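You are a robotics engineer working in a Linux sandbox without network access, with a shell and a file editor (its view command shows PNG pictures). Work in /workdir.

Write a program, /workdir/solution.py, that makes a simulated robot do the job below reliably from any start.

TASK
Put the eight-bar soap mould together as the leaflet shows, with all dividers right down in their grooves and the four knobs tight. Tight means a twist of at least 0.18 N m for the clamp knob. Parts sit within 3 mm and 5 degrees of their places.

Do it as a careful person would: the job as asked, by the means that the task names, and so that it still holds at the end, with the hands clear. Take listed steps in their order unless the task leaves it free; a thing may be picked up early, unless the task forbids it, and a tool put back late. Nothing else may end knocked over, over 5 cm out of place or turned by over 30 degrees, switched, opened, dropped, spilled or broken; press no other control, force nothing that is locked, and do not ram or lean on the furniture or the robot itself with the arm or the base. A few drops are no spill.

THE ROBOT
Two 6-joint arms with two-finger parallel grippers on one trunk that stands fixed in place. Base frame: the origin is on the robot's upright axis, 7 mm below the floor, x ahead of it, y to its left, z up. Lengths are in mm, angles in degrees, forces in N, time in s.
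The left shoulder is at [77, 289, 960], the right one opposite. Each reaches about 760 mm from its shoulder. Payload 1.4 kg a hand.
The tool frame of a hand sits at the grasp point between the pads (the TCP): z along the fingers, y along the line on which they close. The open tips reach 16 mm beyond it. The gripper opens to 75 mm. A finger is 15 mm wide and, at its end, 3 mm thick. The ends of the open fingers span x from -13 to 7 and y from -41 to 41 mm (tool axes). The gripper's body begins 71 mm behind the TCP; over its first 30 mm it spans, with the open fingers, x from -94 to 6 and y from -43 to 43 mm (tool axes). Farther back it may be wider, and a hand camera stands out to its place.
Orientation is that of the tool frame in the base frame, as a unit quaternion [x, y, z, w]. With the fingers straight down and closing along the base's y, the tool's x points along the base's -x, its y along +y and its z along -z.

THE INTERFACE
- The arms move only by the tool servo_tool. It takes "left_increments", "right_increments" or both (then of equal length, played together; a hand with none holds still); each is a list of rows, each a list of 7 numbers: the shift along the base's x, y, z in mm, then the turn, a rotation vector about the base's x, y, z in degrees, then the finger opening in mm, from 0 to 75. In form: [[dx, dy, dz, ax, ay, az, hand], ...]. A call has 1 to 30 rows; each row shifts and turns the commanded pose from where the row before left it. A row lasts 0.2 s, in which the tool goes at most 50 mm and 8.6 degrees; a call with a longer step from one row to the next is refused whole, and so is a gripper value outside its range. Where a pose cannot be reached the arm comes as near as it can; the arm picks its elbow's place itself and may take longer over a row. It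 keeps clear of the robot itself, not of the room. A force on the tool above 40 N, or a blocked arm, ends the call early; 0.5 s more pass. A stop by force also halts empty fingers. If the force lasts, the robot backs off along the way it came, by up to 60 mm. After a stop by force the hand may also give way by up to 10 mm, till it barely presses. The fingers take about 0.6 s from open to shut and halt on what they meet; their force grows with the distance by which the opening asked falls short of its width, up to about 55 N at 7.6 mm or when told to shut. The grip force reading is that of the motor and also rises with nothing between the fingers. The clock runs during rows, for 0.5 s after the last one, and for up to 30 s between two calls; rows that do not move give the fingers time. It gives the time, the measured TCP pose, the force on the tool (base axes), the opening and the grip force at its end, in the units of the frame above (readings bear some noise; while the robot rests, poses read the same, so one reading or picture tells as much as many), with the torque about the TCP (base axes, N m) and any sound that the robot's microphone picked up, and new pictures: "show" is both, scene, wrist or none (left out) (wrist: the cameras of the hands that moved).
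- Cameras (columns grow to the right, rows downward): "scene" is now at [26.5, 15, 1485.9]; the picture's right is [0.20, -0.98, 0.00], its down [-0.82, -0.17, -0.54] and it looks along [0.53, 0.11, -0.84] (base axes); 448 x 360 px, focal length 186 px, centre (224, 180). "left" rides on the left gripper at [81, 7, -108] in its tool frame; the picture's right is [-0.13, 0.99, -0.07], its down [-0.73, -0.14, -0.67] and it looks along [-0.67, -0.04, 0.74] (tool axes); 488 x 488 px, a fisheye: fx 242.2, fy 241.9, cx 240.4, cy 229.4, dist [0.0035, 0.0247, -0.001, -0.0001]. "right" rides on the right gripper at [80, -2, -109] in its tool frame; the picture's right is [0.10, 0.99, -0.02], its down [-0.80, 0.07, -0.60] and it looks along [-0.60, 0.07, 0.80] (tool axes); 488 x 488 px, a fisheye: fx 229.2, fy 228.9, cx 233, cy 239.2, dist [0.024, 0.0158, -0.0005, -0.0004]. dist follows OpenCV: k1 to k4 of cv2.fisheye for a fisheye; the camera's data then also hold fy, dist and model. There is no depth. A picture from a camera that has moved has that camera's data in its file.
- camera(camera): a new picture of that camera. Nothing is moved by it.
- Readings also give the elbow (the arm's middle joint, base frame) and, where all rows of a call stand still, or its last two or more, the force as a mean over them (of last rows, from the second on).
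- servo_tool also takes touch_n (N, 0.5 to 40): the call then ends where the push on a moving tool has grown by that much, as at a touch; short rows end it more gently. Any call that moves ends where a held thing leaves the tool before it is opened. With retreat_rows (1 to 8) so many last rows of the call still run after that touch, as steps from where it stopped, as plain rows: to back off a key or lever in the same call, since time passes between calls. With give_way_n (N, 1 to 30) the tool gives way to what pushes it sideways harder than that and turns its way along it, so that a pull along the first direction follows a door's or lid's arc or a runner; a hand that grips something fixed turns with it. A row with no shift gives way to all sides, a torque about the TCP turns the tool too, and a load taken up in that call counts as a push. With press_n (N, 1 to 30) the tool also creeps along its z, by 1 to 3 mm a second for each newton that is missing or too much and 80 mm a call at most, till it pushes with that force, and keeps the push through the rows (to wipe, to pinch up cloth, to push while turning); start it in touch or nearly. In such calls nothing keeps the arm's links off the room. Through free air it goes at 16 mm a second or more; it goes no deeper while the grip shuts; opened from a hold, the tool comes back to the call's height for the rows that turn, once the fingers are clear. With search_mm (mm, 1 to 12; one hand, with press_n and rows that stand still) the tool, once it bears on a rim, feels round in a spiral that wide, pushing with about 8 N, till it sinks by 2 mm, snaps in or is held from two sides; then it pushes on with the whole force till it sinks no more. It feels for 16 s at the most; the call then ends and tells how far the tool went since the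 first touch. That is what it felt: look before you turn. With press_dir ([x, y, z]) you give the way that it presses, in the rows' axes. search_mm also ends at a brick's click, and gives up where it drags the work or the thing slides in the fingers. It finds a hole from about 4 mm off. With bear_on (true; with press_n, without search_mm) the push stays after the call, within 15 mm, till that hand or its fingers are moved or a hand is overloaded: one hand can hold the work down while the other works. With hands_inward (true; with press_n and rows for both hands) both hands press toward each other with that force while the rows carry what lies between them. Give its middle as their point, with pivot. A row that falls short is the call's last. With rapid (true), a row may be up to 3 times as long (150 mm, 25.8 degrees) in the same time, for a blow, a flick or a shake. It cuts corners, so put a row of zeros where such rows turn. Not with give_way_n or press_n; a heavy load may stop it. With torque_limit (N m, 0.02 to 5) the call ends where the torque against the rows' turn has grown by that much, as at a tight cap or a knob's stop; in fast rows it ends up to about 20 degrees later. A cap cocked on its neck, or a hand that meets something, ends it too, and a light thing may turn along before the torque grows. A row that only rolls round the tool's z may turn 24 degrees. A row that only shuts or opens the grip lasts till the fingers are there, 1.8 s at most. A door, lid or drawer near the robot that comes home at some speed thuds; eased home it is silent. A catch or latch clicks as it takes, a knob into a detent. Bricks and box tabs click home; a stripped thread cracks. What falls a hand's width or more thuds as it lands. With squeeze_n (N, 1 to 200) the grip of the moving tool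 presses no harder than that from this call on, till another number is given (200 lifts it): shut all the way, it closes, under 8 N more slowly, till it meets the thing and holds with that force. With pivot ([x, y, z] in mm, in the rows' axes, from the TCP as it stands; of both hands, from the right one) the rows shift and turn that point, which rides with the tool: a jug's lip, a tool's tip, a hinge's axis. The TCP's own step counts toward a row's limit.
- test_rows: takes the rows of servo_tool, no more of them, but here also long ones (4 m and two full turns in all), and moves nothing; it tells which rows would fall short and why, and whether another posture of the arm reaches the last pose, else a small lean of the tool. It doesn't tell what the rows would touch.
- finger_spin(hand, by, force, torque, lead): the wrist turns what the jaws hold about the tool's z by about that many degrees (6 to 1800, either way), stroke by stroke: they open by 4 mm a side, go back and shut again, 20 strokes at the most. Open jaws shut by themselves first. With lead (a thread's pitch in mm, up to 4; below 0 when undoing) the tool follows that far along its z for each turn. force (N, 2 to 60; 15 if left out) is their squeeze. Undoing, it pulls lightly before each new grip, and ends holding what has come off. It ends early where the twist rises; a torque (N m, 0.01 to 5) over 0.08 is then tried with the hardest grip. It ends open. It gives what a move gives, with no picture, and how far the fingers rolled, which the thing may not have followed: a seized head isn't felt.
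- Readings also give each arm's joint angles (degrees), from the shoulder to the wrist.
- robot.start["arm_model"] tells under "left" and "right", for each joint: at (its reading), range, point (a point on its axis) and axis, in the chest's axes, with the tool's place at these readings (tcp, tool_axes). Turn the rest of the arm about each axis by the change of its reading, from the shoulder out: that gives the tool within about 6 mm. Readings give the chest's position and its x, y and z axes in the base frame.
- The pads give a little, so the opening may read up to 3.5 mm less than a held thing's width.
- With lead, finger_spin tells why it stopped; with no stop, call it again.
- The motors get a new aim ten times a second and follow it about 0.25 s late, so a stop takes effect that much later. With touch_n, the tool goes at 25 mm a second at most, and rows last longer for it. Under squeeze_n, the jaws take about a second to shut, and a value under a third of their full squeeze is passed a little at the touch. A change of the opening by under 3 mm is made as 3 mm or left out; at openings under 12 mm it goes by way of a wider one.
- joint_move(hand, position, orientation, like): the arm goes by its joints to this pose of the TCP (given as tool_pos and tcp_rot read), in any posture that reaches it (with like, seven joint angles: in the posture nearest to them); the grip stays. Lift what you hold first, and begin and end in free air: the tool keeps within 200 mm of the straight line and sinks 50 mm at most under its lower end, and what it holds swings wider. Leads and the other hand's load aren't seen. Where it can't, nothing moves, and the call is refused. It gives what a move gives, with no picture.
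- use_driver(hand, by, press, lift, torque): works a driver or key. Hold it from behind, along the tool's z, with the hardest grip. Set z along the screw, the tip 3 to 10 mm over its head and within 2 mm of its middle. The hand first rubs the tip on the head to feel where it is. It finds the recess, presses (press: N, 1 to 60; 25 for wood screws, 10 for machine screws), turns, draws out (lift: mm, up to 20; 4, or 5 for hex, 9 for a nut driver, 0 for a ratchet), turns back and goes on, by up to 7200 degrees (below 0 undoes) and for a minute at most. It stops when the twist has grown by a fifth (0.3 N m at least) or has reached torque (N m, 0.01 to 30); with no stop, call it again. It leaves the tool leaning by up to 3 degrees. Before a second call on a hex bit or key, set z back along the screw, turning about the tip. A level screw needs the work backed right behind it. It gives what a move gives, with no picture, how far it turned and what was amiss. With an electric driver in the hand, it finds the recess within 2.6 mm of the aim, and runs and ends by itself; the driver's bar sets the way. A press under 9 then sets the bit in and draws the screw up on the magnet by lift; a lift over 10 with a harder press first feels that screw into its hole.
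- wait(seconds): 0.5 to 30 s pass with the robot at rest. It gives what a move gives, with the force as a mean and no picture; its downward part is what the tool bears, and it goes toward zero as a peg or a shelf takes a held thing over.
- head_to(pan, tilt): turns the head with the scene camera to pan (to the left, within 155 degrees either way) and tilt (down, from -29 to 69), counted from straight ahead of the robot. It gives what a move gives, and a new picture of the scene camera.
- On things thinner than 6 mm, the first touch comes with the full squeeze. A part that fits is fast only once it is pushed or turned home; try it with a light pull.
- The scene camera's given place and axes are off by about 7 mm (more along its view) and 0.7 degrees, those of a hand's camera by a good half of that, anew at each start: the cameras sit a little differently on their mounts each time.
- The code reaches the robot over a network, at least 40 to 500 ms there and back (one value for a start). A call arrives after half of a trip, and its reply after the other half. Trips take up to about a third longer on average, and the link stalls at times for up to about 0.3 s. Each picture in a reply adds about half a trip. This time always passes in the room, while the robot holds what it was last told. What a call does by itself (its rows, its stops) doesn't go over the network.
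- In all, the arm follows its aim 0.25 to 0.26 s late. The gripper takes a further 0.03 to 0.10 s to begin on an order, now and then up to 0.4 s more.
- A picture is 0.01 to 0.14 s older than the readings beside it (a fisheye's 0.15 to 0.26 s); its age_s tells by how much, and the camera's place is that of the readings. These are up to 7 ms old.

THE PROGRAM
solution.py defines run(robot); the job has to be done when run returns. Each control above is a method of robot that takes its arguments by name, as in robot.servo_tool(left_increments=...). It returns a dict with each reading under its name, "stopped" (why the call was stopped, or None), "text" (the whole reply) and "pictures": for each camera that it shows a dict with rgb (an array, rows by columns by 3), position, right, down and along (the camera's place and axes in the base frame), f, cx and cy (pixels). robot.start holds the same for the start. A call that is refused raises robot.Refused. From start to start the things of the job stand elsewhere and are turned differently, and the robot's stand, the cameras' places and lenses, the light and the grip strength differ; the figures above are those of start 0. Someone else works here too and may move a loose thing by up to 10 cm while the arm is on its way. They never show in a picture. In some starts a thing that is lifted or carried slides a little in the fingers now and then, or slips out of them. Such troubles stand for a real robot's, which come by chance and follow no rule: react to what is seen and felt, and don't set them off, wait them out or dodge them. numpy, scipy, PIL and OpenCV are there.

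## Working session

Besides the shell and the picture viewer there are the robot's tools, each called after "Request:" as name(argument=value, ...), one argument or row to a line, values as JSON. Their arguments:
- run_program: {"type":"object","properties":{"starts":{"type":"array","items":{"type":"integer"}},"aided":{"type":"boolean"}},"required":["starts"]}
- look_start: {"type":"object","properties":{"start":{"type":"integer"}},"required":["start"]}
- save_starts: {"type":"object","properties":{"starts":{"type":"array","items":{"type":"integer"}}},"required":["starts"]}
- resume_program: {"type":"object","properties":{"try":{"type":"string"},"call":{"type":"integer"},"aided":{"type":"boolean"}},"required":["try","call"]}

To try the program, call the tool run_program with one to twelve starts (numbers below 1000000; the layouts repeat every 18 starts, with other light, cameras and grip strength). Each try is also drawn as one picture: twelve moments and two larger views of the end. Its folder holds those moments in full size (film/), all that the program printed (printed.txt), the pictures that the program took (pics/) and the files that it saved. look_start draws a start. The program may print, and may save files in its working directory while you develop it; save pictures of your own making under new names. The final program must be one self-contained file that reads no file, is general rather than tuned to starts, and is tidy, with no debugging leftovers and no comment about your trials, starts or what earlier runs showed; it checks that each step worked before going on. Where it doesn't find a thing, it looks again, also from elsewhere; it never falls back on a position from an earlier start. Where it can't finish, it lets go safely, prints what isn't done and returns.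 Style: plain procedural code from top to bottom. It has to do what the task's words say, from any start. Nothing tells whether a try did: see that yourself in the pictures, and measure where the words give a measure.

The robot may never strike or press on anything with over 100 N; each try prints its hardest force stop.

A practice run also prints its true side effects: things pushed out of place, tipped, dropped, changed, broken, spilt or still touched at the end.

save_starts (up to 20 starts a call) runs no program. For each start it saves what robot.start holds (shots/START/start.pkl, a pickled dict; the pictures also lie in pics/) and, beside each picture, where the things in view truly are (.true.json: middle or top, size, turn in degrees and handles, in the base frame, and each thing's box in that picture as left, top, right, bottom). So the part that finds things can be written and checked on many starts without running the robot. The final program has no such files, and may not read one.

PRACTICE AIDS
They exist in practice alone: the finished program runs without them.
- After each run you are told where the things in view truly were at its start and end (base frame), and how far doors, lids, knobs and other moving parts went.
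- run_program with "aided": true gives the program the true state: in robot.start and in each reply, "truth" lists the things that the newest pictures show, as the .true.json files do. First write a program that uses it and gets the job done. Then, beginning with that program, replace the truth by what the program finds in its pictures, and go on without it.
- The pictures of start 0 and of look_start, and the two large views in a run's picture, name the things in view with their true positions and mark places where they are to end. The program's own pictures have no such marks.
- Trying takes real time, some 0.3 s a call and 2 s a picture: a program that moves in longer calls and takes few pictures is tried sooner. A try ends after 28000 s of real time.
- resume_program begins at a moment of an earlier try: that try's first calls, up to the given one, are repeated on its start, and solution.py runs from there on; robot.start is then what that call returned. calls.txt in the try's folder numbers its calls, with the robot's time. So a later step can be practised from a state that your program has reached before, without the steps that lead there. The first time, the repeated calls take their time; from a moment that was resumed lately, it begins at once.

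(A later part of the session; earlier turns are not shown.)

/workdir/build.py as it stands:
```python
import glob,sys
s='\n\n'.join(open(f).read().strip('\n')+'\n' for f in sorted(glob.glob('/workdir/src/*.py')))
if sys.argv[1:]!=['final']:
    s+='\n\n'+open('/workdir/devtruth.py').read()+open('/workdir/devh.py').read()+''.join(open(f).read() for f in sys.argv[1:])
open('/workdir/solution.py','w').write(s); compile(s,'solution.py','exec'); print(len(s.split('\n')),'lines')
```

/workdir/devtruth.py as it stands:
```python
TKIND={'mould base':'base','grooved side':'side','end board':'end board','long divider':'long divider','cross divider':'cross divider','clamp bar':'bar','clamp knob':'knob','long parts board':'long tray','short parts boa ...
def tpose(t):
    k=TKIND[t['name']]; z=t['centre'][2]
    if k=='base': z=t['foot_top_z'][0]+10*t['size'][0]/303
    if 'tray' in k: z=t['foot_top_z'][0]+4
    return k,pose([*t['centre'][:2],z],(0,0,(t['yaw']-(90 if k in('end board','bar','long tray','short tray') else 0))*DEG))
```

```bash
        if cost < lowest and clearance(apply(way, rim), 4, boxes).min() >= least - 1:
            cost += reach_cost(way[-1], holds)
            if cost < lowest:
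                best, lowest = way[-1], cost
    return best
''')
sub('g','grip_width(name, held)','grip_width(BODY[name]["kind"], held)')
sub('g','hands_apart(name, held)','hands_apart(kind, held)')
sub('g','''def next_step(name, seat):
    """The next thing to do to get a part to a seat, with the cost of the whole way."""''','''def next_step(name, seats, whim, detours):
    """The next thing to do to get a part to one of the seats, with the cost of the whole way.

    whim adds chance to the choice of grips; with detours the part may be stood down or handed over on its way.
    """''')
sub('g','''    held, awkward = grips(name, all_faces)
''','''    held, awkward = grips(kind, all_faces)
    awkward += whim * RNG.random(len(held))
''')
sub('g','goals = seat_pose(seat) @ twins(kind)','goals = np.concatenate([seat_pose(seat) @ twins(kind) for seat in seats])')
sub('g','if first_step()["cost"] < 6:','if not detours:')
open('src/h_skills.py','w').write('''# ---------------------------------------------------------------- taking and putting

def hover(hand, T, height):
    """Travel to a pose that far over T, or as high over it as the arm gets."""
    q, room = reach(hand, np.array([shift(z=h) @ T for h in np.linspace(height, 0, 10)]))
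    if room.max() < 0:
        raise Trouble("the arm does not reach that far")
    travel(hand, q[np.argmax(room >= min(room.max(), 3 * DEG))])


def look_at_part(hand, name, doubt):
    """Look at a loose part that may be off by doubt; it counts as lost if it is not there."""
    kind = BODY[name]["kind"]
    loosen(name, np.multiply(doubt, [0.6, 1, 0.1, 0.5, 1, 5] if kind == "knob" else 1))
    view = look(hand)
    if not shows(view, name):
        lose(name)
        raise Trouble(f"the {kind} is not where it was")
    return view


def look_at_base(hand):
    view = look(hand)
    if not shows(view, "base"):
        loosen("base", [6, 6, 0.3, 0.03, 0.03, 2])
        if not shows(study(view), "base"):
            raise Trouble(BASE_MOVED)
    return view


def look_at_load(hand, slip=1.0):
    """Look at the held part, which may have slid in the fingers by about slip mm and degrees."""
    name = load_of(hand)
    loosen(name, slip * np.array([1, 0.1, 0.3 if BODY[name]["kind"] == "knob" else 1, 0.1, 1, 0.1]), tool(hand))
    view = look(hand)
    for doubt in (4, 12):
        if not shows(view, name):
            loosen(name, [doubt, 0.3, doubt, 0.5, doubt, 0.5], tool(hand))
            match(view, [name], name, 0.5)
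    if not shows(view, name):
        inspect_load(hand)
    return view


def inspect_load(hand):
    """Look at a held part from the side, with the other hand's camera."""
    name, other = load_of(hand), OTHER[hand]
    for attempt in range(3):
        T = place(name)
        across = tool(hand)[:3, 1] * np.sign(tool(hand)[:3, 1] @ (ARM[other]["root"] - T[:3, 3]))
        toward = unit((ARM[other]["root"] - T[:3, 3]) * [1, 1, 0])
        seen = shows(look_from(other, T[:3, 3], 110 * across + 120 * toward + (130 + 40 * attempt) * UP), name)
        if seen:
            break
        loosen(name, [10, 0.5, 8, 1, 20, 1], tool(hand))
    park(other)
    if not seen:
        set_down(hand)
        raise Trouble(f"the {name} does not sit in the fingers as it should")


def shut_on(hand, name):
    """Close the fingers on a part; it then lies square between them."""
    width = float(grip_width(BODY[name]["kind"], inv(place(name)) @ tool(hand)))
    set_fingers(hand, 0, squeeze_n=14)
    set_fingers(hand, 0)
    set_fingers(hand, 0, squeeze_n=200)
    if not max(width - 4.5, 1.0) < ARM[hand]["width"] < width + 2.5:
        raise Trouble(f"the fingers did not close on the {name}")
    ARM[hand]["held width"] = ARM[hand]["width"]
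    attach(name, hand)
    loosen(name, [1, 4, 0.7, 4, 1.5, 4], tool(hand))
    square_up(hand, name)


def square_up(hand, name):
    """Learn that a held part lies flat against the pads."""
    T = inv(tool(hand)) @ place(name)
    turn = spin(2, np.arctan2(-T[1, 0], T[1, 1]) if BODY[name]["kind"] == "knob" else 0)
    T = T @ turn
    axis = np.argmax(np.abs(T[1, :3]))
    square = nudge(T, np.r_[0, -T[1, 3], 0, np.cross(T[:3, axis] * np.sign(T[1, axis]), (0, 1, 0))])
    doubt = np.array([np.inf] * 3 + [0.7] * 3)
    doubt[axis], doubt[3 + axis] = 0.7, np.inf
    set_place(name, place(name) @ turn, hand)
    assume(name, tool(hand) @ square, hand, doubt)
    set_place(name, place(name) @ inv(turn), hand)


def take(name, hand, grip):
    """Pick a part up."""
    kind = BODY[name]["kind"]
    park(OTHER[hand])
    ARM[hand]["opening"] = 75.0
    hover(hand, place(name) @ grip, 75)
    view = look_at_part(hand, name, [5, 3, 2, 1.5, 0.5, 1.5])
    check_way_round(view, name)
    T, width = place(name) @ grip, float(grip_width(kind, grip))
    slacks = np.array([8.0, 6, 5, 4, 3, 2])
    room = finger_room(np.tile(shift(z=5) @ T, (6, 1, 1)), width + 2 * slacks, solids([name]))
    ARM[hand]["opening"] = width + 2 * slacks[np.argmax(np.minimum(room, slacks))]
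    heights = apply(place(name), lattice((-1, 1), (-1, 1), (-1, 1)) * half_size(name))[:, 2]
    above = min(heights.max() + 26 - T[2, 3], 45)
    glide(hand, shift(z=above) @ T)
    look_at_part(hand, name, [1, 1, 0.3, 0.3, 0.1, 0.5])
    T = place(name) @ grip
    trim(hand, shift(z=above - 2) @ T, 1.5)
    glide(hand, T, 5)
    trim(hand, T, 1.2, tries=1)
    if np.ptp(heights) < 8:
        q = np.repeat(postures(hand, [shift(z=-1) @ T]), 6, 0)
        tremble(hand, q, np.linspace(1.5, 0.5, 6), bend_for(hand, q, -2 * UP))
    elif tool(hand)[2, 3] - T[2, 3] > 0.2 * np.ptp(heights):
        ease_to(hand, shift(z=-1) @ T)
    shut_on(hand, name)
    lift(hand, 60, 8)
    look_at_load(hand)


def check_way_round(view, name):
    kind = BODY[name]["kind"]
    T, margin = right_way_round([view], kind, place(name), list(layout([name, *FURNISHINGS]).values()))
    if margin > 1.2 and T[:3, 2] @ place(name)[:3, 2] < 0:
        set_place(name, T, BODY[name]["parent"])
        raise Trouble(f"the {kind} is the other way round")


def tool_for(hand, name, T):
    """The tool pose that brings a held part to T."""
    return T @ inv(place(name)) @ tool(hand)


def let_go(hand, name, parent):
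    relax(hand)
    attach(name, parent)
    set_fingers(hand, max(ARM[hand]["width"] + 10, 13))
    loosen(name, [1.5, 1.5, 2, 2, 1, 1])
    loosen("base", [1.5, 1.5, 0, 0, 0, 0.5])
    lift(hand, 55)
    set_fingers(hand, 75)


def rest(hand, name, spot):
    """Stand a part down on the mould for a new grip."""
    on_base = inv(place("base")) @ spot
    hover(hand, tool_for(hand, name, spot), 95)
    look_at_load(hand, 2)
    glide(hand, tool_for(hand, name, shift(z=10) @ place("base") @ on_base))
    glide(hand, tool_for(hand, name, shift(z=-2.5) @ place("base") @ on_base), 3, free=False)
    let_go(hand, name, None)
    look(hand)


def set_down(hand):
    """Lower the load till something bears it, and let go."""
    name, start = load_of(hand), tool(hand)
    poses = np.array([shift(z=-depth) @ start for depth in np.arange(0, max(start[2, 3] - bench() - 18, 1), 5)])
    path, room = reach(hand, poses)
    follow(hand, path[:max(1, np.cumprod(room > 0).sum())], touch_n=6)
    let_go(hand, name, None)
    lose(name)


def hand_over(hand, name, spot, grip):
    """Pass a part to the other hand."""
    taker = OTHER[hand]
    travel(hand, postures(hand, [tool_for(hand, name, spot)])[0])
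    look_at_load(hand, 2)
    ARM[taker]["opening"] = 75.0
    travel(taker, postures(taker, [place(name) @ grip @ shift(z=-45)])[0])
    look(taker)
    ARM[taker]["opening"] = min(float(grip_width(BODY[name]["kind"], grip)) + 18, 75)
    glide(taker, place(name) @ grip, 6)
    trim(taker, place(name) @ grip, 1.5, tries=2)
    if norm(gap(tool(taker), place(name) @ grip)[:3]) > 8:
        raise Trouble("the hands did not meet")
    shut_on(taker, name)
    set_fingers(hand, ARM[hand]["width"] + 18)
    glide(hand, tool(hand) @ shift(z=-45), 8)
    park(hand)
    look_at_load(taker, 2)


def stud_grip(hand, tip, move):
    """The best tool pose for holding a stud while the base makes that move, and its cost."""
    out = tip - ARM[hand]["root"]
    angles = lattice(np.arange(-40, 41, 20) * DEG, np.arange(0, 41, 8) * DEG, [0])
    poses = np.array([hand_pose(tip - 14 * UP, np.arctan2(out[1], out[0]) / 2 + yaw, lean) for yaw, lean, _ in angles])
    cost = strain(hand, poses, 50) + strain(hand, move @ poses, 50) + np.sum(angles ** 2, 1)
    cost[ball_gap(*arm_balls(hand, reach(hand, poses)[0], 30), *arm_balls(OTHER[hand])) < 25] = np.inf
    return poses[cost.argmin()], cost.min()


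def draw_base(goal):
    """Slide the base to goal by its two nearest studs, one in each hand."""
    move = goal @ inv(place("base"))
    tips = apply(place("base"), STUDS * scale())
    near = sorted(np.argsort(tips[:, 0])[:2], key=lambda i: -tips[i, 1])
    holds, leads = {}, {}
    for hand in HANDS:
        park(hand)
    for hand, i in zip(HANDS, near):
        T, cost = stud_grip(hand, tips[i], move)
        if np.isfinite(cost):
            on_base = inv(place("base")) @ T
            ARM[hand]["opening"] = 30.0
            hover(hand, T, 50)
            look_at_base(hand)
            glide(hand, place("base") @ on_base, 8)
            trim(hand, place("base") @ on_base, 2.0, tries=1)
            set_fingers(hand, 0)
            set_fingers(hand, 0)
            if ARM[hand]["width"] < 2:
                raise Trouble("the fingers did not close on a stud")
            holds[hand] = inv(place("base")) @ tool(hand)
            leads[hand] = bend_for(hand, joints(hand), 2.5 * unit(gap(T, move @ T)[:3]))
    start = place("base")
    step = gap(start, move @ start)
    for share in eased((norm(step[:3]) + 150 * norm(step[3:])) / 9):
        for hand, hold in holds.items():
            q = postures(hand, [nudge(start, step * share) @ hold])[0]
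            follow(hand, [(joints(hand) + q) / 2, q], leads[hand])
            leads[hand] = np.clip(leads[hand] + 0.6 * (q - joints(hand)), -10 * DEG, 10 * DEG)
    for hand, hold in holds.items():
        relax(hand)
        set_fingers(hand, 30)
    set_place("base", move @ start, None)
    loosen("base", [10, 10, 0.3, 0.03, 0.03, 4])
    for hand in holds:
        lift(hand, 50)
        park(hand)
    find_base_again()


# ---------------------------------------------------------------- seating parts

def line_up(hand, name, goal, within):
    """Bring a held part to goal(), by the pictures."""
    ends = half_size(name) * [(-1, 0, -1), (1, 0, -1)]
    for attempt in range(5):
        ease_to(hand, tool_for(hand, name, goal()))
        if attempt % 2 == 0:
            look_at_load(hand, 0.4)
        if norm((apply(place(name), ends) - apply(goal(), ends)) * [1, 1, 0.3]).max() < within:
            break


def feel_down(hand, name, T, top, bottom, size, force=0.0, rows=29):
    """Lower a held part from top to bottom mm over T, trembling and circling by up to size mm."""
    k = np.arange(1, rows + 1)
    swell = size * np.minimum(k / (0.7 * rows), 1) * np.minimum((rows - k) / 3, 1)
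    phase = k * 0.55 + RNG.uniform(0, 2 * np.pi)
    twist = np.sin(k * 0.95) * 0.6 / max(half_size(name)[0], 80)
    steps = np.c_[0.7 * np.sin(phase), np.cos(phase), 0 * k, 0 * k, 0 * k, twist] * swell[:, None]
    grip = inv(place(name)) @ tool(hand)
    path = postures(hand, [shift(z=z) @ T @ pose(step[:3], step[3:]) @ grip
                           for z, step in zip(np.linspace(top, bottom, rows), steps)])
    push = bend_for(hand, path, -force * UP) * np.minimum(2 * k / rows, 1)[:, None]
    tremble(hand, path, 1.3 * np.minimum((rows + 1 - k) / 4, 1), push)


def misfit(name, seat):
    """How far each end of a part is from its seat on the base: sideways, and upward."""
    goals, T = seat_pose(seat) @ twins(BODY[name]["kind"]), place(name)
    goal = goals[np.argmax(np.einsum("nij,ij->n", goals[:, :3, :3], T[:3, :3]))]
    ends = half_size(name) * [(-1, 0, 0), (1, 0, 0)] * (BODY[name]["kind"] != "knob")
    miss = apply(T, ends) - apply(goal, ends)
    return norm(miss[:, :2]), miss[:, 2]


def seat_part(hand, name, spot):
    """Put a held part onto its studs or into its grooves, and push it home."""
    kind = BODY[name]["kind"]
    on_base, entry = inv(place("base")) @ spot, ENTRY[kind] * scale()
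    number = int(np.argmin([norm((seat_pose(seat) - spot)[:3, 3]) for seat in SEATS[kind]]))
    seat = SEATS[kind][number]

    def over(height):
        return shift(z=height) @ place("base") @ on_base

    def entered():
        if misfit(name, seat)[1].mean() < entry - 3 and kind != "knob":
            look_at_load(hand)
        return misfit(name, seat)[1].max() < entry - 3.5

    hover(hand, tool_for(hand, name, over(entry + 12)), 35)
    loosen("base", [1, 1, 0, 0, 0, 0.3])
    if not shows(look_at_load(hand, 2), "base"):
        look_at_base(hand)
    for attempt in range(4):
        glide(hand, tool_for(hand, name, over(entry + 8)), 8)
        if attempt == 2:
            loosen(name, [5, 0.3, 3, 0.5, 3, 0.5], tool(hand))
            inspect_load(hand)
        line_up(hand, name, lambda: over(entry + 6), 1.3)
        feel_down(hand, name, over(entry), 3, -8, 2.0)
        if entered():
            break
        feel_down(hand, name, over(entry), -5, -8, 3.5)
        if entered():
            break
        loosen("base", [1, 1, 0, 0, 0, 0.3])
    else:
        raise Trouble(f"the {kind} did not go in")
    if kind != "knob":
        feel_down(hand, name, over(0), entry - 8, -3, 0.5, rows=int(6 + entry / 4))
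        for force in (5, 10, 16, 24):
            heights = misfit(name, seat)[1]
            if heights.mean() < 1.0 or np.ptp(heights) > 8:
                break
            feel_down(hand, name, over(0), heights.mean(), 0, 0.7, force, rows=12)
            look_at_load(hand, 2)
    BODY[name]["seat"] = number
    let_go(hand, name, "base")


def press_on(name, end, force):
    """Press a seated part down with shut fingers, toward its end -1 or 1 or in between."""
    T = place(name)
    spot = T[:3, 3] + T[:3, 0] * end * 0.66 * half_size(name)[0] + half_size(name)[2] * UP
    angles = lattice(np.arange(0, 360, 15) * DEG, np.arange(0, 41, 8) * DEG, [0])
    poses = np.array([hand_pose(spot, heading(T) + yaw, lean) @ shift(-min(1 + 20 * lean, 4), 0, -16) for yaw, lean, _ in angles])
    cost = np.array([strain(hand, poses, 45) for hand in HANDS]) + 4 * angles[:, 1] ** 2 + np.cos(angles[:, 0]) ** 2
    cost[:, finger_room(shift(z=4) @ poses, np.zeros(len(poses)), solids([name])) < 2] = np.inf
    if np.isinf(cost.min()):
        raise Trouble(f"no hand can press the {name} down")
    i, j = np.unravel_index(cost.argmin(), cost.shape)
    hand, on_part = HANDS[i], inv(T) @ poses[j]
    park(OTHER[hand])
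    ARM[hand]["opening"] = 0.0
    hover(hand, poses[j], 35)
    look_at_base(hand)
    T = place(name) @ on_part
    glide(hand, shift(z=7) @ T, 8)
    trim(hand, shift(z=5) @ T, 1.3)
    path = postures(hand, [shift(z=z) @ T for z in np.linspace(3, -3, 16)])
    tremble(hand, path, np.linspace(1.3, 0.6, 16), bend_for(hand, path, -force * UP) * np.linspace(-0.4, 1.2, 16).clip(0, 1)[:, None])
    relax(hand)
    lift(hand, 50)
    set_fingers(hand, 75)
    loosen(name, [0.7, 0.5, 4, 0.5, 2, 0.3])
    loosen("base", [1.5, 1.5, 0, 0, 0, 0.5])
    return hand


def check_seated(hand, name):
    """See that a part is right down in its seat, and press it there if it is not."""
    kind = BODY[name]["kind"]
    seat = SEATS[kind][BODY[name]["seat"]]
    for force in (10, 16, 22, 28, 30, 30):
        seen = shows(look_at_base(hand), name)
        if not seen or misfit(name, seat)[1].max() > 1.0:
            loosen(name, [1.5, 1, 3, 1, 1.5, 0.5])
            seen = shows(look_from(hand, place(name)[:3, 3], RNG.normal(size=3) * 25 + (-90, 0, 190)), name)
        aside, heights = misfit(name, seat)
        if not seen or aside.max() > 3.5 or heights.max() > ENTRY[kind] * scale() - 2:
            break
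        if heights.max() < 1.0:
            return
        hand = press_on(name, np.clip(heights[1] - heights[0], -1, 1), force)
    attach(name, None)
    raise Trouble(f"the {kind} is not in its seat")


# ---------------------------------------------------------------- the knobs

def best_stroke(name, seat):
    """The hand and lean with which a knob can be turned farthest in one grip, and the headings from and to."""
    yaws, leans = np.arange(-300, 301, 6) * DEG, np.arange(0, 41, 5) * DEG
    best = (0.0,)
    for lean in leans:
        poses = np.array([knob_grip(seat, 3, yaw, lean) for yaw in yaws])
        clear = finger_room(shift(z=4) @ poses, np.full(len(yaws), 44.0), solids([name])) > 3
        for hand in HANDS:
            runs = ndimage.label(clear & (reach(hand, poses)[1] > 5 * DEG))[0]
            for run in ndimage.find_objects(runs):
                span = yaws[run]
                best = max(best, (np.ptp(span) * (1 - 0.6 * lean), hand, lean, span[-1], span[0]))
    if best[0] < 20 * DEG:
        raise Trouble("no hand can turn the knob")
    return best[1:]


def knob_grip(seat, height, yaw, lean):
    """The tool pose for gripping a knob that is height mm over its seat."""
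    tips = 16 * np.cos(lean) + 6 * np.sin(lean)
    return hand_pose(seat_pose(seat)[:3, 3] + (height - 4.5 * scale() + tips) * UP, yaw, lean) @ shift(2 + 6 * np.sin(lean))


def tighten(name):
    """Screw a knob down, stroke by stroke with a light grip, till it resists; then tighten it with a firm grip."""
    seat = SEATS["knob"][BODY[name]["seat"]]
    hand, lean, first, last = best_stroke(name, seat)
    height = 5.0

    def turn(to, speed, **options):
        T = tool(hand)
        middle = (first + last) / 2
        yaw = middle + (np.arctan2(-T[0, 1], T[1, 1]) - middle + np.pi) % (2 * np.pi) - np.pi
        yaws = yaw + (to - yaw) * eased(abs(to - yaw) / (speed * DEG))
        return follow(hand, postures(hand, [knob_grip(seat, height, a, lean) for a in yaws]), rapid=True, **options)

    def grip_at(yaw, squeeze, check):
        nonlocal height
        set_fingers(hand, 32 * scale() + 12)
        turn(yaw, 20)
        if check:
            loosen(name, [0.5, 0.5, 1.5, 1, 1, 20])
            loosen("base", [1, 1, 0, 0, 0, 0.5])
            look_at_base(hand)
        trim(hand, knob_grip(seat, height, yaw, lean), 2.0, tries=1)
        set_fingers(hand, 0, squeeze_n=squeeze)
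        if ARM[hand]["width"] > 32 * scale():
            set_fingers(hand, 0)
        if not 24 * scale() < ARM[hand]["width"] < 33 * scale():
            raise Trouble("the fingers did not close on the knob")

    def resisted(done):
        return not done and "torque" in ROBOT["reply"]["text"].split("stopped")[-1]

    park(OTHER[hand])
    ARM[hand]["opening"] = 32 * scale() + 12
    hover(hand, knob_grip(seat, height, (first + last) / 2, lean), 35)
    seen = shows(look_at_base(hand), name)
    aside, heights = misfit(name, seat)
    if not seen or aside.max() > 4 or heights.max() > 11 * scale():
        attach(name, None)
        raise Trouble("the knob is not on its stud")
    glide(hand, knob_grip(seat, height, (first + last) / 2, lean), 8)
    for stroke in range(int(12 * 2 * np.pi / (first - last))):
        grip_at(first, 12, stroke % 4 == 0)
        height = max(height - (first - last) / (2 * np.pi), 0)
        if resisted(turn(last, 16, torque_limit=0.15)):
            grip_at((first + last) / 2 + 20 * DEG, 45, True)
            if resisted(turn((first + last) / 2 - 20 * DEG, 1.5, torque_limit=TIGHT)):
                break
    else:
        raise Trouble("the knob does not come tight")
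    set_fingers(hand, 32 * scale() + 12, squeeze_n=200)
    lift(hand, 45)
''')
sub('h','        nonlocal height\n','')
sub('h','''# ---------------------------------------------------------------- taking and putting
''','''# ---------------------------------------------------------------- taking and putting

BASE_MOVED = "the base is not where it was"
TIGHT = 0.3  # N m

''')
open('src/i_job.py','w').write('''# ---------------------------------------------------------------- the job

def seated(kind):
    return [name for name in NAMES[kind] if name in BODY and BODY[name]["parent"] == "base"]


def finished(kind):
    return sum(BODY[name].get("home", False) for name in seated(kind))


def advance(kind, whim):
    """Do the next step toward getting one more part of a kind home."""
    for name in seated(kind):
        if not BODY[name].get("home"):
            if kind == "knob":
                tighten(name)
            else:
                check_seated(min(HANDS, key=lambda hand: norm((tool(hand) - place(name))[:3, 3])), name)
            BODY[name]["home"] = True
            return
    names = [name for name in map(load_of, HANDS) if name] or loose(kind)
    if not names or (missing(kind) and names == loose(kind)):
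        return search_for(kind)
    seats = [seat for number, seat in enumerate(SEATS[kind]) if all(BODY[name]["seat"] != number for name in seated(kind))]
    steps = {name: next_step(name, seats, whim, False) for name in names}
    if min(step["cost"] for step in steps.values()) > 6:
        steps = {name: next_step(name, seats, whim, True) for name in names}
    name = min(steps, key=lambda key: steps[key]["cost"])
    step = steps[name]
    if np.isinf(step["cost"]):
        raise Trouble(f"there is no way to get a {kind} to its seat")
    if step["do"] == "take":
        take(name, step["hand"], step["grip"])
    elif step["do"] == "rest":
        rest(step["hand"], name, step["spot"])
    elif step["do"] == "pass":
        hand_over(step["hand"], name, step["spot"], step["grip"])
    else:
        seat_part(step["hand"], name, step["spot"])


def recover(trouble):
    """Get both hands clear after a trouble, and take stock."""
    for hand in HANDS:
        name = load_of(hand)
        if name:
            order("wait", seconds=0.6)
            if not still_holds(hand):
                lose(name)
    for hand in sorted(HANDS, key=lambda hand: bool(load_of(hand))):
        back_off(hand)
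    if str(trouble) == BASE_MOVED:
        find_base_again()


def persist(step, done, patience):
    """Repeat step(number of troubles so far) till done(), recovering from each trouble."""
    troubles, pending = 0, None
    while pending or not done():
        try:
            if pending:
                trouble, pending = pending, None
                recover(trouble)
            else:
                step(troubles)
        except (Trouble, ROBOT["robot"].Refused, ValueError) as trouble:
            print("Trouble:", trouble)
            troubles, pending = troubles + 1, trouble
            if troubles > patience:
                raise Trouble("too much went wrong") from trouble


def run(robot):
    wake(robot)
    try:
        persist(lambda _: survey(), lambda: len(LAST_SEEN) == len(SEATS), 3)
        persist(lambda _: draw_base(better_stand()), lambda: better_stand() is None, 4)
        for kind in SEATS:
            persist(lambda troubles: advance(kind, min(troubles, 3)), lambda: finished(kind) == COUNT[kind], 8)
    except Trouble as trouble:
        print("Giving up:", trouble)
    for hand in HANDS:
        if load_of(hand):
            set_down(hand)
        back_off(hand)
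        park(hand)
    for kind in SEATS:
        if finished(kind) < COUNT[kind]:
            print(f"Not done: {COUNT[kind] - finished(kind)} x {kind}")
''')
sub('devh.py',"('take','rest','seat_part','let_go','hand_over','screw_on','drag_base','press_home','search_for','survey')","('take','rest','seat_part','let_go','hand_over','tighten','draw_base','press_on','search_for','search_at','survey','inspect_load','set_down','recover','find_base_again','check_seated','feel_down','shut_on')")
sub('devh.py',"*[x for x in a if isinstance(x,str)]","*[x if isinstance(x,str) else '%.1f'%x for x in a if isinstance(x,(str,float,int))]")
sub('devh.py',"BODY=BODY,ARM=ARM,","BODY=BODY,ARM=ARM,WHITE=WHITE,LAST_SEEN=LAST_SEEN,")
for f in ('devh.py','dev.py'): sub(f,"ROBOT.update(s['ROBOT'])","ROBOT.update(s['ROBOT']); WHITE.update(s.get('WHITE',{})); LAST_SEEN.update(s.get('LAST_SEEN',{}))")
sub('devh.py',"'sound' in r['text']","'heard' in r['text']")
sub('devh.py',"print('!!',n,r.get('stopped'),","print('!!',n,")
sub('devh.py',"            LOG.append((n,k,r,sn))\n","""            LOG.append((n,k,r,sn))
            if 'torque_limit' in k:
                h='left' if 'left_increments' in k else 'right'; print('  stroke',len(k[h+'_increments']),r[h+'_wrist_torque'],r[h+'_force'],r[h+'_grip_width'])
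            if r.get('t',0)>TMAX[0]: raise KeyboardInterrupt
""")
sub('devh.py',"NCALL=[0]","NCALL=[0]; TMAX=[2600]")
sub('devh.py',"def from_truth(T):","""_misfit=misfit
def misfit(name,seat):
    r=_misfit(name,seat); s='  misfit %s %s %s'%(name,*r)
    if not OUT[-1].endswith(s): print(s)
    return r
_next=next_step
def next_step(name,*a):
    s=_next(name,*a); g=s.get('grip'); print('  plan',name,s['do'],s['hand'],'%.1f'%s['cost'],s.get('then',{}).get('do',''),'' if g is None else (g[:3,3],int(np.arccos(-g[2,2])/DEG))); return s
_recover=recover
def recover(t):
    if not isinstance(t,Trouble): print(''.join(traceback.format_exception(t)))
    return _recover(t)
_enrol=enrol
def enrol(views,name,kind,T):
    r=_enrol(views,name,kind,T); print('  enrol',name,'%.2f'%r,place(name)[:3,3],int(heading(place(name))/DEG),int(np.arccos(place(name)[2,2])/DEG)); return r
def from_truth(T):""")
sub('devh.py',"_print('\\n'.join(OUT[-2:])[-300:])","_print('\\n'.join([l[:70] for l in OUT if 'Trouble' in l or 'Not done' in l][:8]+[l[-200:] for l in OUT if 'Traceback' in l][:1]+OUT[-1:]))")
E
cat > t_plan.py <<'E'
from dev import *
class R: pass
for st in map(int,sys.argv[1:]):
    reset(); R.start=load(st); wake(R); T=truth(st); used=set()
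    MEAN[SLOT['scale']]=T[0]['size'][0]/303-1
    for t in T:
        k,P=tpose(t); n=[n for n in NAMES[k] if n not in used][0]; used.add(n)
        if k!='leaflet': add_thing(n,k,P,[0]*6)
    t0=time.time(); B=better_stand(); o=['%.0fs'%(time.time()-t0)]
    if B is not None: o.append(str(np.round(gap(place('base'),B)[[0,1,5]]/[1,1,DEG]))); set_place('base',B,None)
    for kind,seats in SEATS.items():
        seats=list(seats)
        while loose(kind):
            S={n:next_step(n,seats,0,False) for n in loose(kind)}
            if min(s['cost'] for s in S.values())>6: S={n:next_step(n,seats,0,True) for n in loose(kind)}
            n=min(S,key=lambda n:S[n]['cost']); s=S[n]; g=s['grip']
            o.append('%s%s%.0f'%(s['hand'][0].upper(),s['then']['do'][0],s['cost']))
            i=int(np.argmin([norm((seat_pose(x)-s['then']['spot'])[:3,3]) for x in seats])); seat=seats.pop(i)
            set_place(n,seat_pose(seat),'base')
            if kind=='knob': h,l,a,b=best_stroke(n,seat); o[-1]+='/%d,%d'%(l/DEG,(a-b)/DEG)
        o.append('|')
    print(st,' '.join(o),'%.0fs'%(time.time()-t0))
E
python t_plan.py 0 1 2 3 4 5 6 7 8 > tmp/o1 & python t_plan.py 9 10 11 12 13 14 15 16 17 > tmp/o2; wait; cat tmp/o1 tmp/o2
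```

```text
0 0s Ls0 Lr5 | Rs0 Rr5 | Ls0 | Rs0 Rs0 Rs1 | Ls0 Ls0 | Ls0/0,234 Rs0/0,234 Rs0/20,156 Rr5/0,228 | 8s
1 0s Ls0 Ls2 | Rs0 Rr5 | Ls0 | Rs0 Rs0 Rs1 | Ls0 Ls0 | Rs0/0,234 Rs0/0,228 Rs0/0,234 Rr5/10,222 | 6s
2 0s Ls0 Lr5 | Rs0 Rr5 | Ls0 | Rs0 Rs0 Rs0 | Ls0 Ls0 | Rs0/0,239 Rs0/0,228 Rs0/5,234 Rs0/0,228 | 8s
3 1s [-30.  20.  -8.] Ls0 Ls0 | Rs0 Rr5 | Ls0 | Rs0 Rs1 Rp7 | Ls0 Ls0 | Ls0/0,234 Rs0/0,234 Rs0/29,132 Rr5/0,228 | 9s
4 2s [-30.  20.   8.] Ls2 Lr5 | Rs0 Rs3 | Ls0 | Rs0 Rs0 Rs0 | Ls0 Ls0 | Rs0/0,234 Rs0/0,234 Rs0/0,234 Rs1/35,138 | 7s
5 1s Ls0 Ls1 | Rs0 Ls0 | Ls0 | Rs1 Rs1 Rp7 | Ls0 Ls0 | Ls0/0,234 Rs0/0,234 Ls0/10,222 Rs0/35,114 | 5s
6 0s Ls2 Lr8 | Rs0 Rr5 | Ls0 | Rs0 Rs0 Rs1 | Ls0 Ls0 | Rs0/0,234 Rs0/20,168 Rs0/0,234 Rr5/35,132 | 6s
7 0s Ls0 Ls0 | Ls0 Ls0 | Ls0 | Ls0 Ls0 Ls1 | Ls0 Ls0 | Ls0/0,240 Ls0/0,234 Ls0/0,234 Ls0/0,228 | 5s
8 1s [-75.   0.   0.] Ls0 Ls0 | Rs0 Rr5 | Ls0 | Rs0 Rs1 Rp7 | Ls0 Ls0 | Ls0/0,234 Ls0/0,228 Rs0/25,156 Ls0/5,221 | 7s
9 1s [-45.  20.   0.] Ls0 Ls0 | Ls1 Rr5 | Ls0 | Rs0 Rs1 Rs1 | Ls0 Ls0 | Rs0/0,234 Ls0/5,228 Rs0/0,239 Rs0/35,138 | 7s
10 0s Ls0 Ls0 | Ls0 Rs2 | Ls0 | Rs0 Rs0 Rs1 | Ls0 Ls0 | Ls0/0,234 Ls0/0,240 Ls0/25,144 Ls0/5,221 | 4s
11 0s [-45.   0.   0.] Ls0 Ls3 | Rs0 Rr5 | Ls0 | Rs0 Rs1 Rs2 | Ls0 Ls0 | Ls0/0,234 Ls0/0,234 Rs0/25,132 Ls0/10,221 | 6s
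12 0s Ls0 Ls0 | Rs0 Lr5 | Ls0 | Rs1 Rs1 Rp7 | Ls0 Ls0 | Ls0/0,234 Ls0/0,234 Ls0/5,222 Ls1/29,114 | 7s
13 0s Ls0 Ls1 | Ls0 Ls3 | Ls0 | Ls0 Rs1 Rs1 | Ls0 Ls0 | Ls0/0,245 Ls0/0,234 Ls0/0,234 Ls0/0,234 | 5s
14 1s Ls0 Lr8 | Rs0 Rr5 | Ls0 | Rs1 Rp7 Rp7 | Ls0 Ls0 | Rs0/0,234 Ls0/0,234 Rs0/25,138 Ls0/29,138 | 8s
15 2s [-75.  20.   0.] Ls0 Lp13 | Ls0 Lr5 | Ls0 | Ls1 Rs1 Rs1 | Ls0 Ls1 | Ls0/0,240 Ls0/0,234 Ls0/10,222 Ls0/14,156 | 8s
16 2s [-60.   0.  -8.] Ls0 Lr5 | Ls0 Rs0 | Ls0 | Rs0 Rs0 Rs0 | Ls0 Lr6 | Ls0/0,234 Rs0/0,234 Rs0/25,144 Ls2/29,144 | 10s
17 2s [-75.  20.  -8.] Ls0 Ls0 | Rs0 Rr6 | Ls0 | Rs1 Rs2 Rp7 | Ls0 Ls0 | Ls0/0,234 Rs0/0,234 Ls0/5,228 Ls0/29,126 | 8s
```

```bash
cd /workdir && wc -l src/*.py devh.py devtruth.py build.py && cat src/a_geom.py src/b_shapes.py
```

```text
   167 src/a_geom.py
   117 src/b_shapes.py
   184 src/c_belief.py
   334 src/d_vision.py
   292 src/e_motion.py
   447 src/f_find.py
   216 src/g_plan.py
   443 src/h_skills.py
    89 src/i_job.py
    69 devh.py
     6 devtruth.py
     5 build.py
  2369 total
"""Assemble the eight-bar soap mould with two arms.

Lengths are in mm, angles in radians unless a name says degrees, poses are 4x4 matrices.
"""
import itertools

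import cv2
import numpy as np
from scipy import ndimage
from scipy.spatial.transform import Rotation

HANDS = ("left", "right")
OTHER = {"left": "right", "right": "left"}
SIGN = {"left": 1.0, "right": -1.0}
DEG = np.pi / 180
UP = np.array([0.0, 0.0, 1.0])
RNG = np.random.default_rng(1)

ROBOT = {}  # the robot and its latest readings
ARM = {hand: {} for hand in HANDS}  # each arm's build, command and load
WHITE = {}  # how each camera renders white
BODY = {}  # the things on the bench, by name
LAST_SEEN = {}  # where to look first for a part of each kind


class Trouble(Exception):
    """A step did not work out."""


# ---------------------------------------------------------------- poses

def pose(p=(0, 0, 0), turn=(0, 0, 0)):
    """Pose from a position and a rotation vector."""
    T = np.eye(4)
    T[:3, :3] = cv2.Rodrigues(np.array(turn, float))[0]
    T[:3, 3] = p
    return T


def shift(x=0.0, y=0.0, z=0.0):
    return pose((x, y, z))


def spin(axis, angle):
    """Turn about axis 0, 1 or 2, for one angle or an array of them."""
    angle = np.asarray(angle, float)
    T = np.zeros(angle.shape + (4, 4))
    i, j = (axis + 1) % 3, (axis + 2) % 3
    T[..., axis, axis] = T[..., 3, 3] = 1
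    T[..., i, i] = T[..., j, j] = np.cos(angle)
    T[..., j, i] = np.sin(angle)
    T[..., i, j] = -T[..., j, i]
    return T


def inv(T):
    return np.linalg.inv(T)


def apply(T, points):
    """Points (n, 3) carried by one pose or by a stack of poses."""
    return np.asarray(points, float) @ np.swapaxes(T[..., :3, :3], -1, -2) + T[..., None, :3, 3]


def nudge(T, step):
    """T shifted by step[:3] and turned about its own origin by step[3:], in the outer axes."""
    out = pose(T[:3, 3] + step[:3], step[3:])
    out[:3, :3] = out[:3, :3] @ T[:3, :3]
    return out


def gap(A, B):
    """The step that nudges A into B."""
    return np.r_[B[:3, 3] - A[:3, 3], Rotation.from_matrix(B[:3, :3] @ A[:3, :3].T).as_rotvec()]


def adjoint(T):
    """Carries a small step given in T's own axes to the outer axes and origin."""
    out = np.zeros((6, 6))
    out[:3, :3] = out[3:, 3:] = T[:3, :3]
    out[:3, 3:] = np.cross(T[:3, 3], T[:3, :3].T).T
    return out


def norm(v):
    return np.sqrt(np.sum(np.square(v), axis=-1))


def unit(v):
    return v / (norm(v)[..., None] + 1e-12)


def heading(T):
    return np.arctan2(T[1, 0], T[0, 0])


def hand_pose(p, yaw=0.0, lean=0.0):
    """Fingers down at p, the camera looking along yaw, the fingertips leaning ahead by lean."""
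    return pose(p) @ spin(2, yaw) @ spin(1, np.pi - lean)


# ---------------------------------------------------------------- arm kinematics
# Joint angles count from the posture with the upper arm upright, the forearm ahead and the fingers down.

JOINTS = [0, 1, 3, 4, 5, 6]  # the readings that stand for real joints
ZERO = np.array([0, 0, 90, 90, 90, 0])  # what they read in that posture, in degrees


def read_arm_build(hand, start):
    """Take link lengths and joint ranges from the robot's own description."""
    model = start["arm_model"][hand]
    points = np.array(model["point"])[JOINTS] + start["chest position"]
    points = np.vstack([points, np.add(model["tcp"], start["chest position"])])
    turns = unit(np.array(model["axis"])[JOINTS]) * ((ZERO - np.array(model["at"])[JOINTS]) * DEG)[:, None]
    for i in reversed(range(6)):
        points[i + 1:] = apply(pose(points[i], turns[i]), points[i + 1:] - points[i])
    root = np.r_[points[0, :2], points[1, 2]]
    wrist = np.r_[points[5, :2], points[4, 2]]
    chain = np.array([root, points[1], points[2], points[3], wrist, points[6]])
    links = np.diff(chain, axis=0) * [1, 0, 1]
    limits = (np.array(model["range"])[JOINTS] - ZERO[:, None]) * DEG
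    stretched = -np.diff(np.arctan2(links[1:3, 0], links[1:3, 2]))[0]
    limits[2, 0] = max(limits[2, 0], stretched + 16 * DEG)
    ARM[hand].update(root=root, links=links, limits=limits)


def arm_frames(hand, q):
    """Frames at the shoulder, the elbow, both wrist joints and the tool."""
    q, links = np.asarray(q), ARM[hand]["links"]
    shoulder = pose(ARM[hand]["root"]) @ spin(2, q[..., 0]) @ pose(links[0]) @ spin(1, q[..., 1])
    elbow = shoulder @ pose(links[1]) @ spin(1, q[..., 2])
    knuckle = elbow @ pose(links[2]) @ spin(1, q[..., 3])
    wrist = knuckle @ pose(links[3]) @ spin(0, q[..., 4])
    return shoulder, elbow, knuckle, wrist, wrist @ spin(2, q[..., 5]) @ pose(links[4], (0, np.pi, 0))


def forward(hand, q):
    return arm_frames(hand, q)[-1]


def inverse(hand, T):
    """Joint angles for tool poses, and the room left to the nearest limit (below 0: out of reach)."""
    arm = ARM[hand]
    links = arm["links"]
    x, z = T[..., :3, 0], T[..., :3, 2]
    wrist = T[..., :3, 3] + x * links[4, 0] + z * links[4, 2] - arm["root"]
    ahead = unit(wrist * [1, 1, 0])
    side = np.cross(UP, ahead)
    axis5 = unit(np.cross(z, side))
    pitch = np.arctan2(-axis5[..., 2], np.sum(axis5 * ahead, -1))
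    out = norm(wrist[..., :2]) - links[0, 0] - links[3, 2] * np.sin(pitch)
    high = wrist[..., 2] - links[3, 2] * np.cos(pitch)
    upper, fore = norm(links[1]), norm(links[2])
    cosine = (out ** 2 + high ** 2 - upper ** 2 - fore ** 2) / (2 * upper * fore)
    bend = np.arccos(np.clip(cosine, -1, 1))
    q2 = np.arctan2(out, high) - np.arctan2(fore * np.sin(bend), upper + fore * np.cos(bend))
    rest2, rest3 = np.arctan2(links[1:3, 0], links[1:3, 2])
    q2, q3 = q2 - rest2, bend - rest3 + rest2
    q = np.stack([np.arctan2(ahead[..., 1], ahead[..., 0]), q2, q3, pitch - q2 - q3,
                  np.arcsin(np.clip(np.sum(z * side, -1), -1, 1)),
                  np.arctan2(np.sum(np.cross(axis5, x) * z, -1), -np.sum(axis5 * x, -1))], -1)
    return q, joint_room(hand, q) - np.maximum(cosine - 1, 0)


def joint_room(hand, q):
    limits = ARM[hand]["limits"]
    return np.minimum(q - limits[:, 0], limits[:, 1] - q).min(-1)
# ---------------------------------------------------------------- the kit's shapes
# At nominal size; the kit's true scale is measured. Each thing's origin is its middle, with x along its
# length, y toward its grooved face and z up. An edge sample is a point, a direction and, for the outline
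# of a round stud, a sideways offset.

STUDS = np.array([(x, y, 79.0) for x in (-128.6, 128.6) for y in (-90.0, 90.0)])  # their tips, on the base
LINER = np.array([107.4, 81.0, 10.2])  # a corner of the white liner, on the base
LEAFLET_LEAN = 35 * DEG
COUNT = {"base": 1, "side": 2, "end board": 2, "long divider": 1, "cross divider": 3, "bar": 2, "knob": 4,
         "long tray": 1, "short tray": 1, "leaflet": 1}
FURNISHINGS = ("long tray", "short tray", "leaflet")
NAMES = {kind: [f"{kind} {i + 1}" if n > 1 else kind for i in range(n)] for kind, n in COUNT.items()}


def line(a, b, spacing=4.0, offset=0.0):
    a, b = np.array(a, float), np.array(b, float)
    n = max(1, int(norm(b - a) / spacing))
    return np.c_[a + np.outer((np.arange(n) + 0.5) / n, b - a), np.tile([*unit(b - a), offset], (n, 1))]


def ring(x, y, z, radius, n=10, lobes=0.0):
    """A level ring, with six lobes of that height."""
    a = np.arange(n) * 2 * np.pi / n
    here, ahead = ((radius + lobes * np.cos(6 * b))[:, None] * np.c_[np.cos(b), np.sin(b), 0 * b] for b in (a, a + 0.01))
    return np.c_[here + (x, y, z), unit(ahead - here), 0 * a]


def board(size, cuts=(), depth=0.0, axis=1, sign=1, spacing=4.0):
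    """A board with cuts (place, width) of one depth in the face that looks along sign * axis."""
    half = np.array(size, float) / 2
    length, face, other = half[0], sign * half[axis], half[3 - axis]
    floor = face - sign * depth

    def point(x, across, along):
        return (x, across, along) if axis == 1 else (x, along, across)

    outline = [(length, face), (length, -face), (-length, -face), (-length, face)]
    stops, marks = [-length], []
    for x, width in cuts:
        a, b = x - width / 2, x + width / 2
        outline += [(a, face), (a, floor), (b, floor), (b, face)]
        stops += [a, b]
        marks += [(*point(x, (face + floor) / 2, h), width) for h in (-other, other)]
        marks += [(*point(x, face, share * other), width) for share in (-0.6, 0, 0.6)]
    edges = []
    for a, b in zip(outline, outline[1:] + outline[:1]):
        for p, q in [(point(*a, h), point(*b, h)) for h in (-other, other)] + [(point(*a, -other), point(*a, other))]:
            edges.append(line(p, q, spacing / 2 if p[1] != q[1] else spacing))
    boxes = [(point(-length, -face, -other), point(length, floor, other))]
    if cuts:
        boxes += [(point(a, -face, -other), point(b, face, other))
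                  for a, b in np.reshape(stops + [length], (-1, 2))]
    return dict(half=half, edges=np.vstack(edges), marks=np.reshape(marks, (-1, 4)), boxes=np.sort(boxes, 1),
                solids=np.array([[-half, half]]))


def make_shapes():
    narrow = [(-54.7, 5.3), (0, 5.3), (54.7, 5.3)]
    shapes = {"base": board((302.2, 216.2, 18)),
              "side": board((287, 18, 45), [(-113.4, 13.4), *narrow, (113.4, 13.4)], 5),
              "end board": board((170.4, 12, 45), [(0, 5.2)], 4),
              "long divider": board((221, 4, 44), narrow, 22.6, axis=2),
              "cross divider": board((170.2, 4, 44), [(0, 5.4)], 22.6, axis=2, sign=-1),
              "bar": board((208, 32, 10)),
              "knob": board((30, 30, 18)),
              "long tray": board((303, 232, 8), spacing=8),
              "short tray": board((252, 232, 8), spacing=8),
              "leaflet": board((420, 2, 315), spacing=10)}
    more = {"side": [ring(x, 0, z, 3.7) for x in (-128.6, 128.6) for z in (-22.5, 22.5)],
            "bar": [ring(x, 0, z, 3.7) for x in (-90, 90) for z in (-5, 5)],
            "base": [line((x, y, 12), (x, y, z - 3), offset=r) for x, y, z in STUDS for r in (-2.9, 2.9)]}
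    corners = LINER * [(1, 1, 1), (-1, 1, 1), (-1, -1, 1), (1, -1, 1)]
    more["base"] += [line(corners[i - 1], corners[i]) for i in range(4)]
    for kind, edges in more.items():
        shapes[kind]["edges"] = np.vstack([shapes[kind]["edges"], *edges])
    shapes["base"]["half"] = np.array([151.5, 108.5, 10])
    studs = np.stack([STUDS - (3, 3, 70), STUDS + (3, 3, 0)], 1)
    shapes["base"]["solids"] = np.vstack([[[-shapes["base"]["half"], shapes["base"]["half"]]], studs])
    shapes["knob"]["edges"] = np.vstack([ring(0, 0, 9, 3, 8), *(ring(0, 0, z, 14.7, 42, 0.5) for z in (8.8, -2))])
    shapes["knob"]["boxes"] = np.array([[(-x, -y, -2), (x, y, 9)] for x, y in ((13.3, 5.5), (10.2, 10.2), (5.5, 13.3))])
    shapes["knob"]["solids"] = np.array([[(-x, -y, -9), (x, y, 9)] for x, y in ((15, 6), (11.5, 11.5), (6, 15))])
    return shapes


def make_hand_balls():
    """Balls that fill a shut hand: middle, radius, and the way each one goes as the fingers open."""
    level = [-60, -50, -40, -30, -20, -10, 0, 16]
    back = [-94, -90, -65, -50, -38, -28, -19, -4]
    thick = [23.5, 23.3, 20, 16, 11.5, 7, 5.3, 2.6]
    balls = []
    for z in (14.6, 11.5, 8, 4, 0, -4, -9, -14, -20, -28, -38, -50):
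        r = np.interp(z, level, thick) / 2
        rear = np.interp(z, level, back)
        for x in np.linspace(6 - r, rear + r, int((6 - rear) / max(3, 1.4 * r))):
            balls += [(x, side * r, z, r, side) for side in (-1, 1)]
    balls += [(x, y, -75, 16, 0) for x in (-87, -61, -35, -9) for y in (-30, -10, 10, 30)]
    balls += [(-44, 0, z, 32, 0) for z in (-110, -135, -160, -190)]
    balls += [(x, 0, z, 15, 0) for x, z in ((0, -168), (22, -157), (44, -146), (66, -135))]
    return np.array(balls + [(88, 0, -115, 24, 0)])


SHAPE = make_shapes()
HAND_BALLS = make_hand_balls()


def hand_balls(opening):
    """Middles, in the tool's axes, and radii of the balls that fill a hand."""
    return HAND_BALLS[:, :3] + np.outer(HAND_BALLS[:, 4], (0, opening / 2, 0)), HAND_BALLS[:, 3]


def limb_balls(frames):
    """Middles and radii of the balls that fill an arm above its hand."""
    shoulder, elbow, knuckle = (frame[..., None, :3, 3] for frame in frames[:3])
    along = np.linspace(0, 1, 6)[:, None]
    middles = [shoulder + along * (elbow - shoulder), elbow + along * (knuckle - elbow),
               apply(frames[3], [(62, 0, 0)])]
    return np.concatenate(middles, -2), np.full(13, 40.0)
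```

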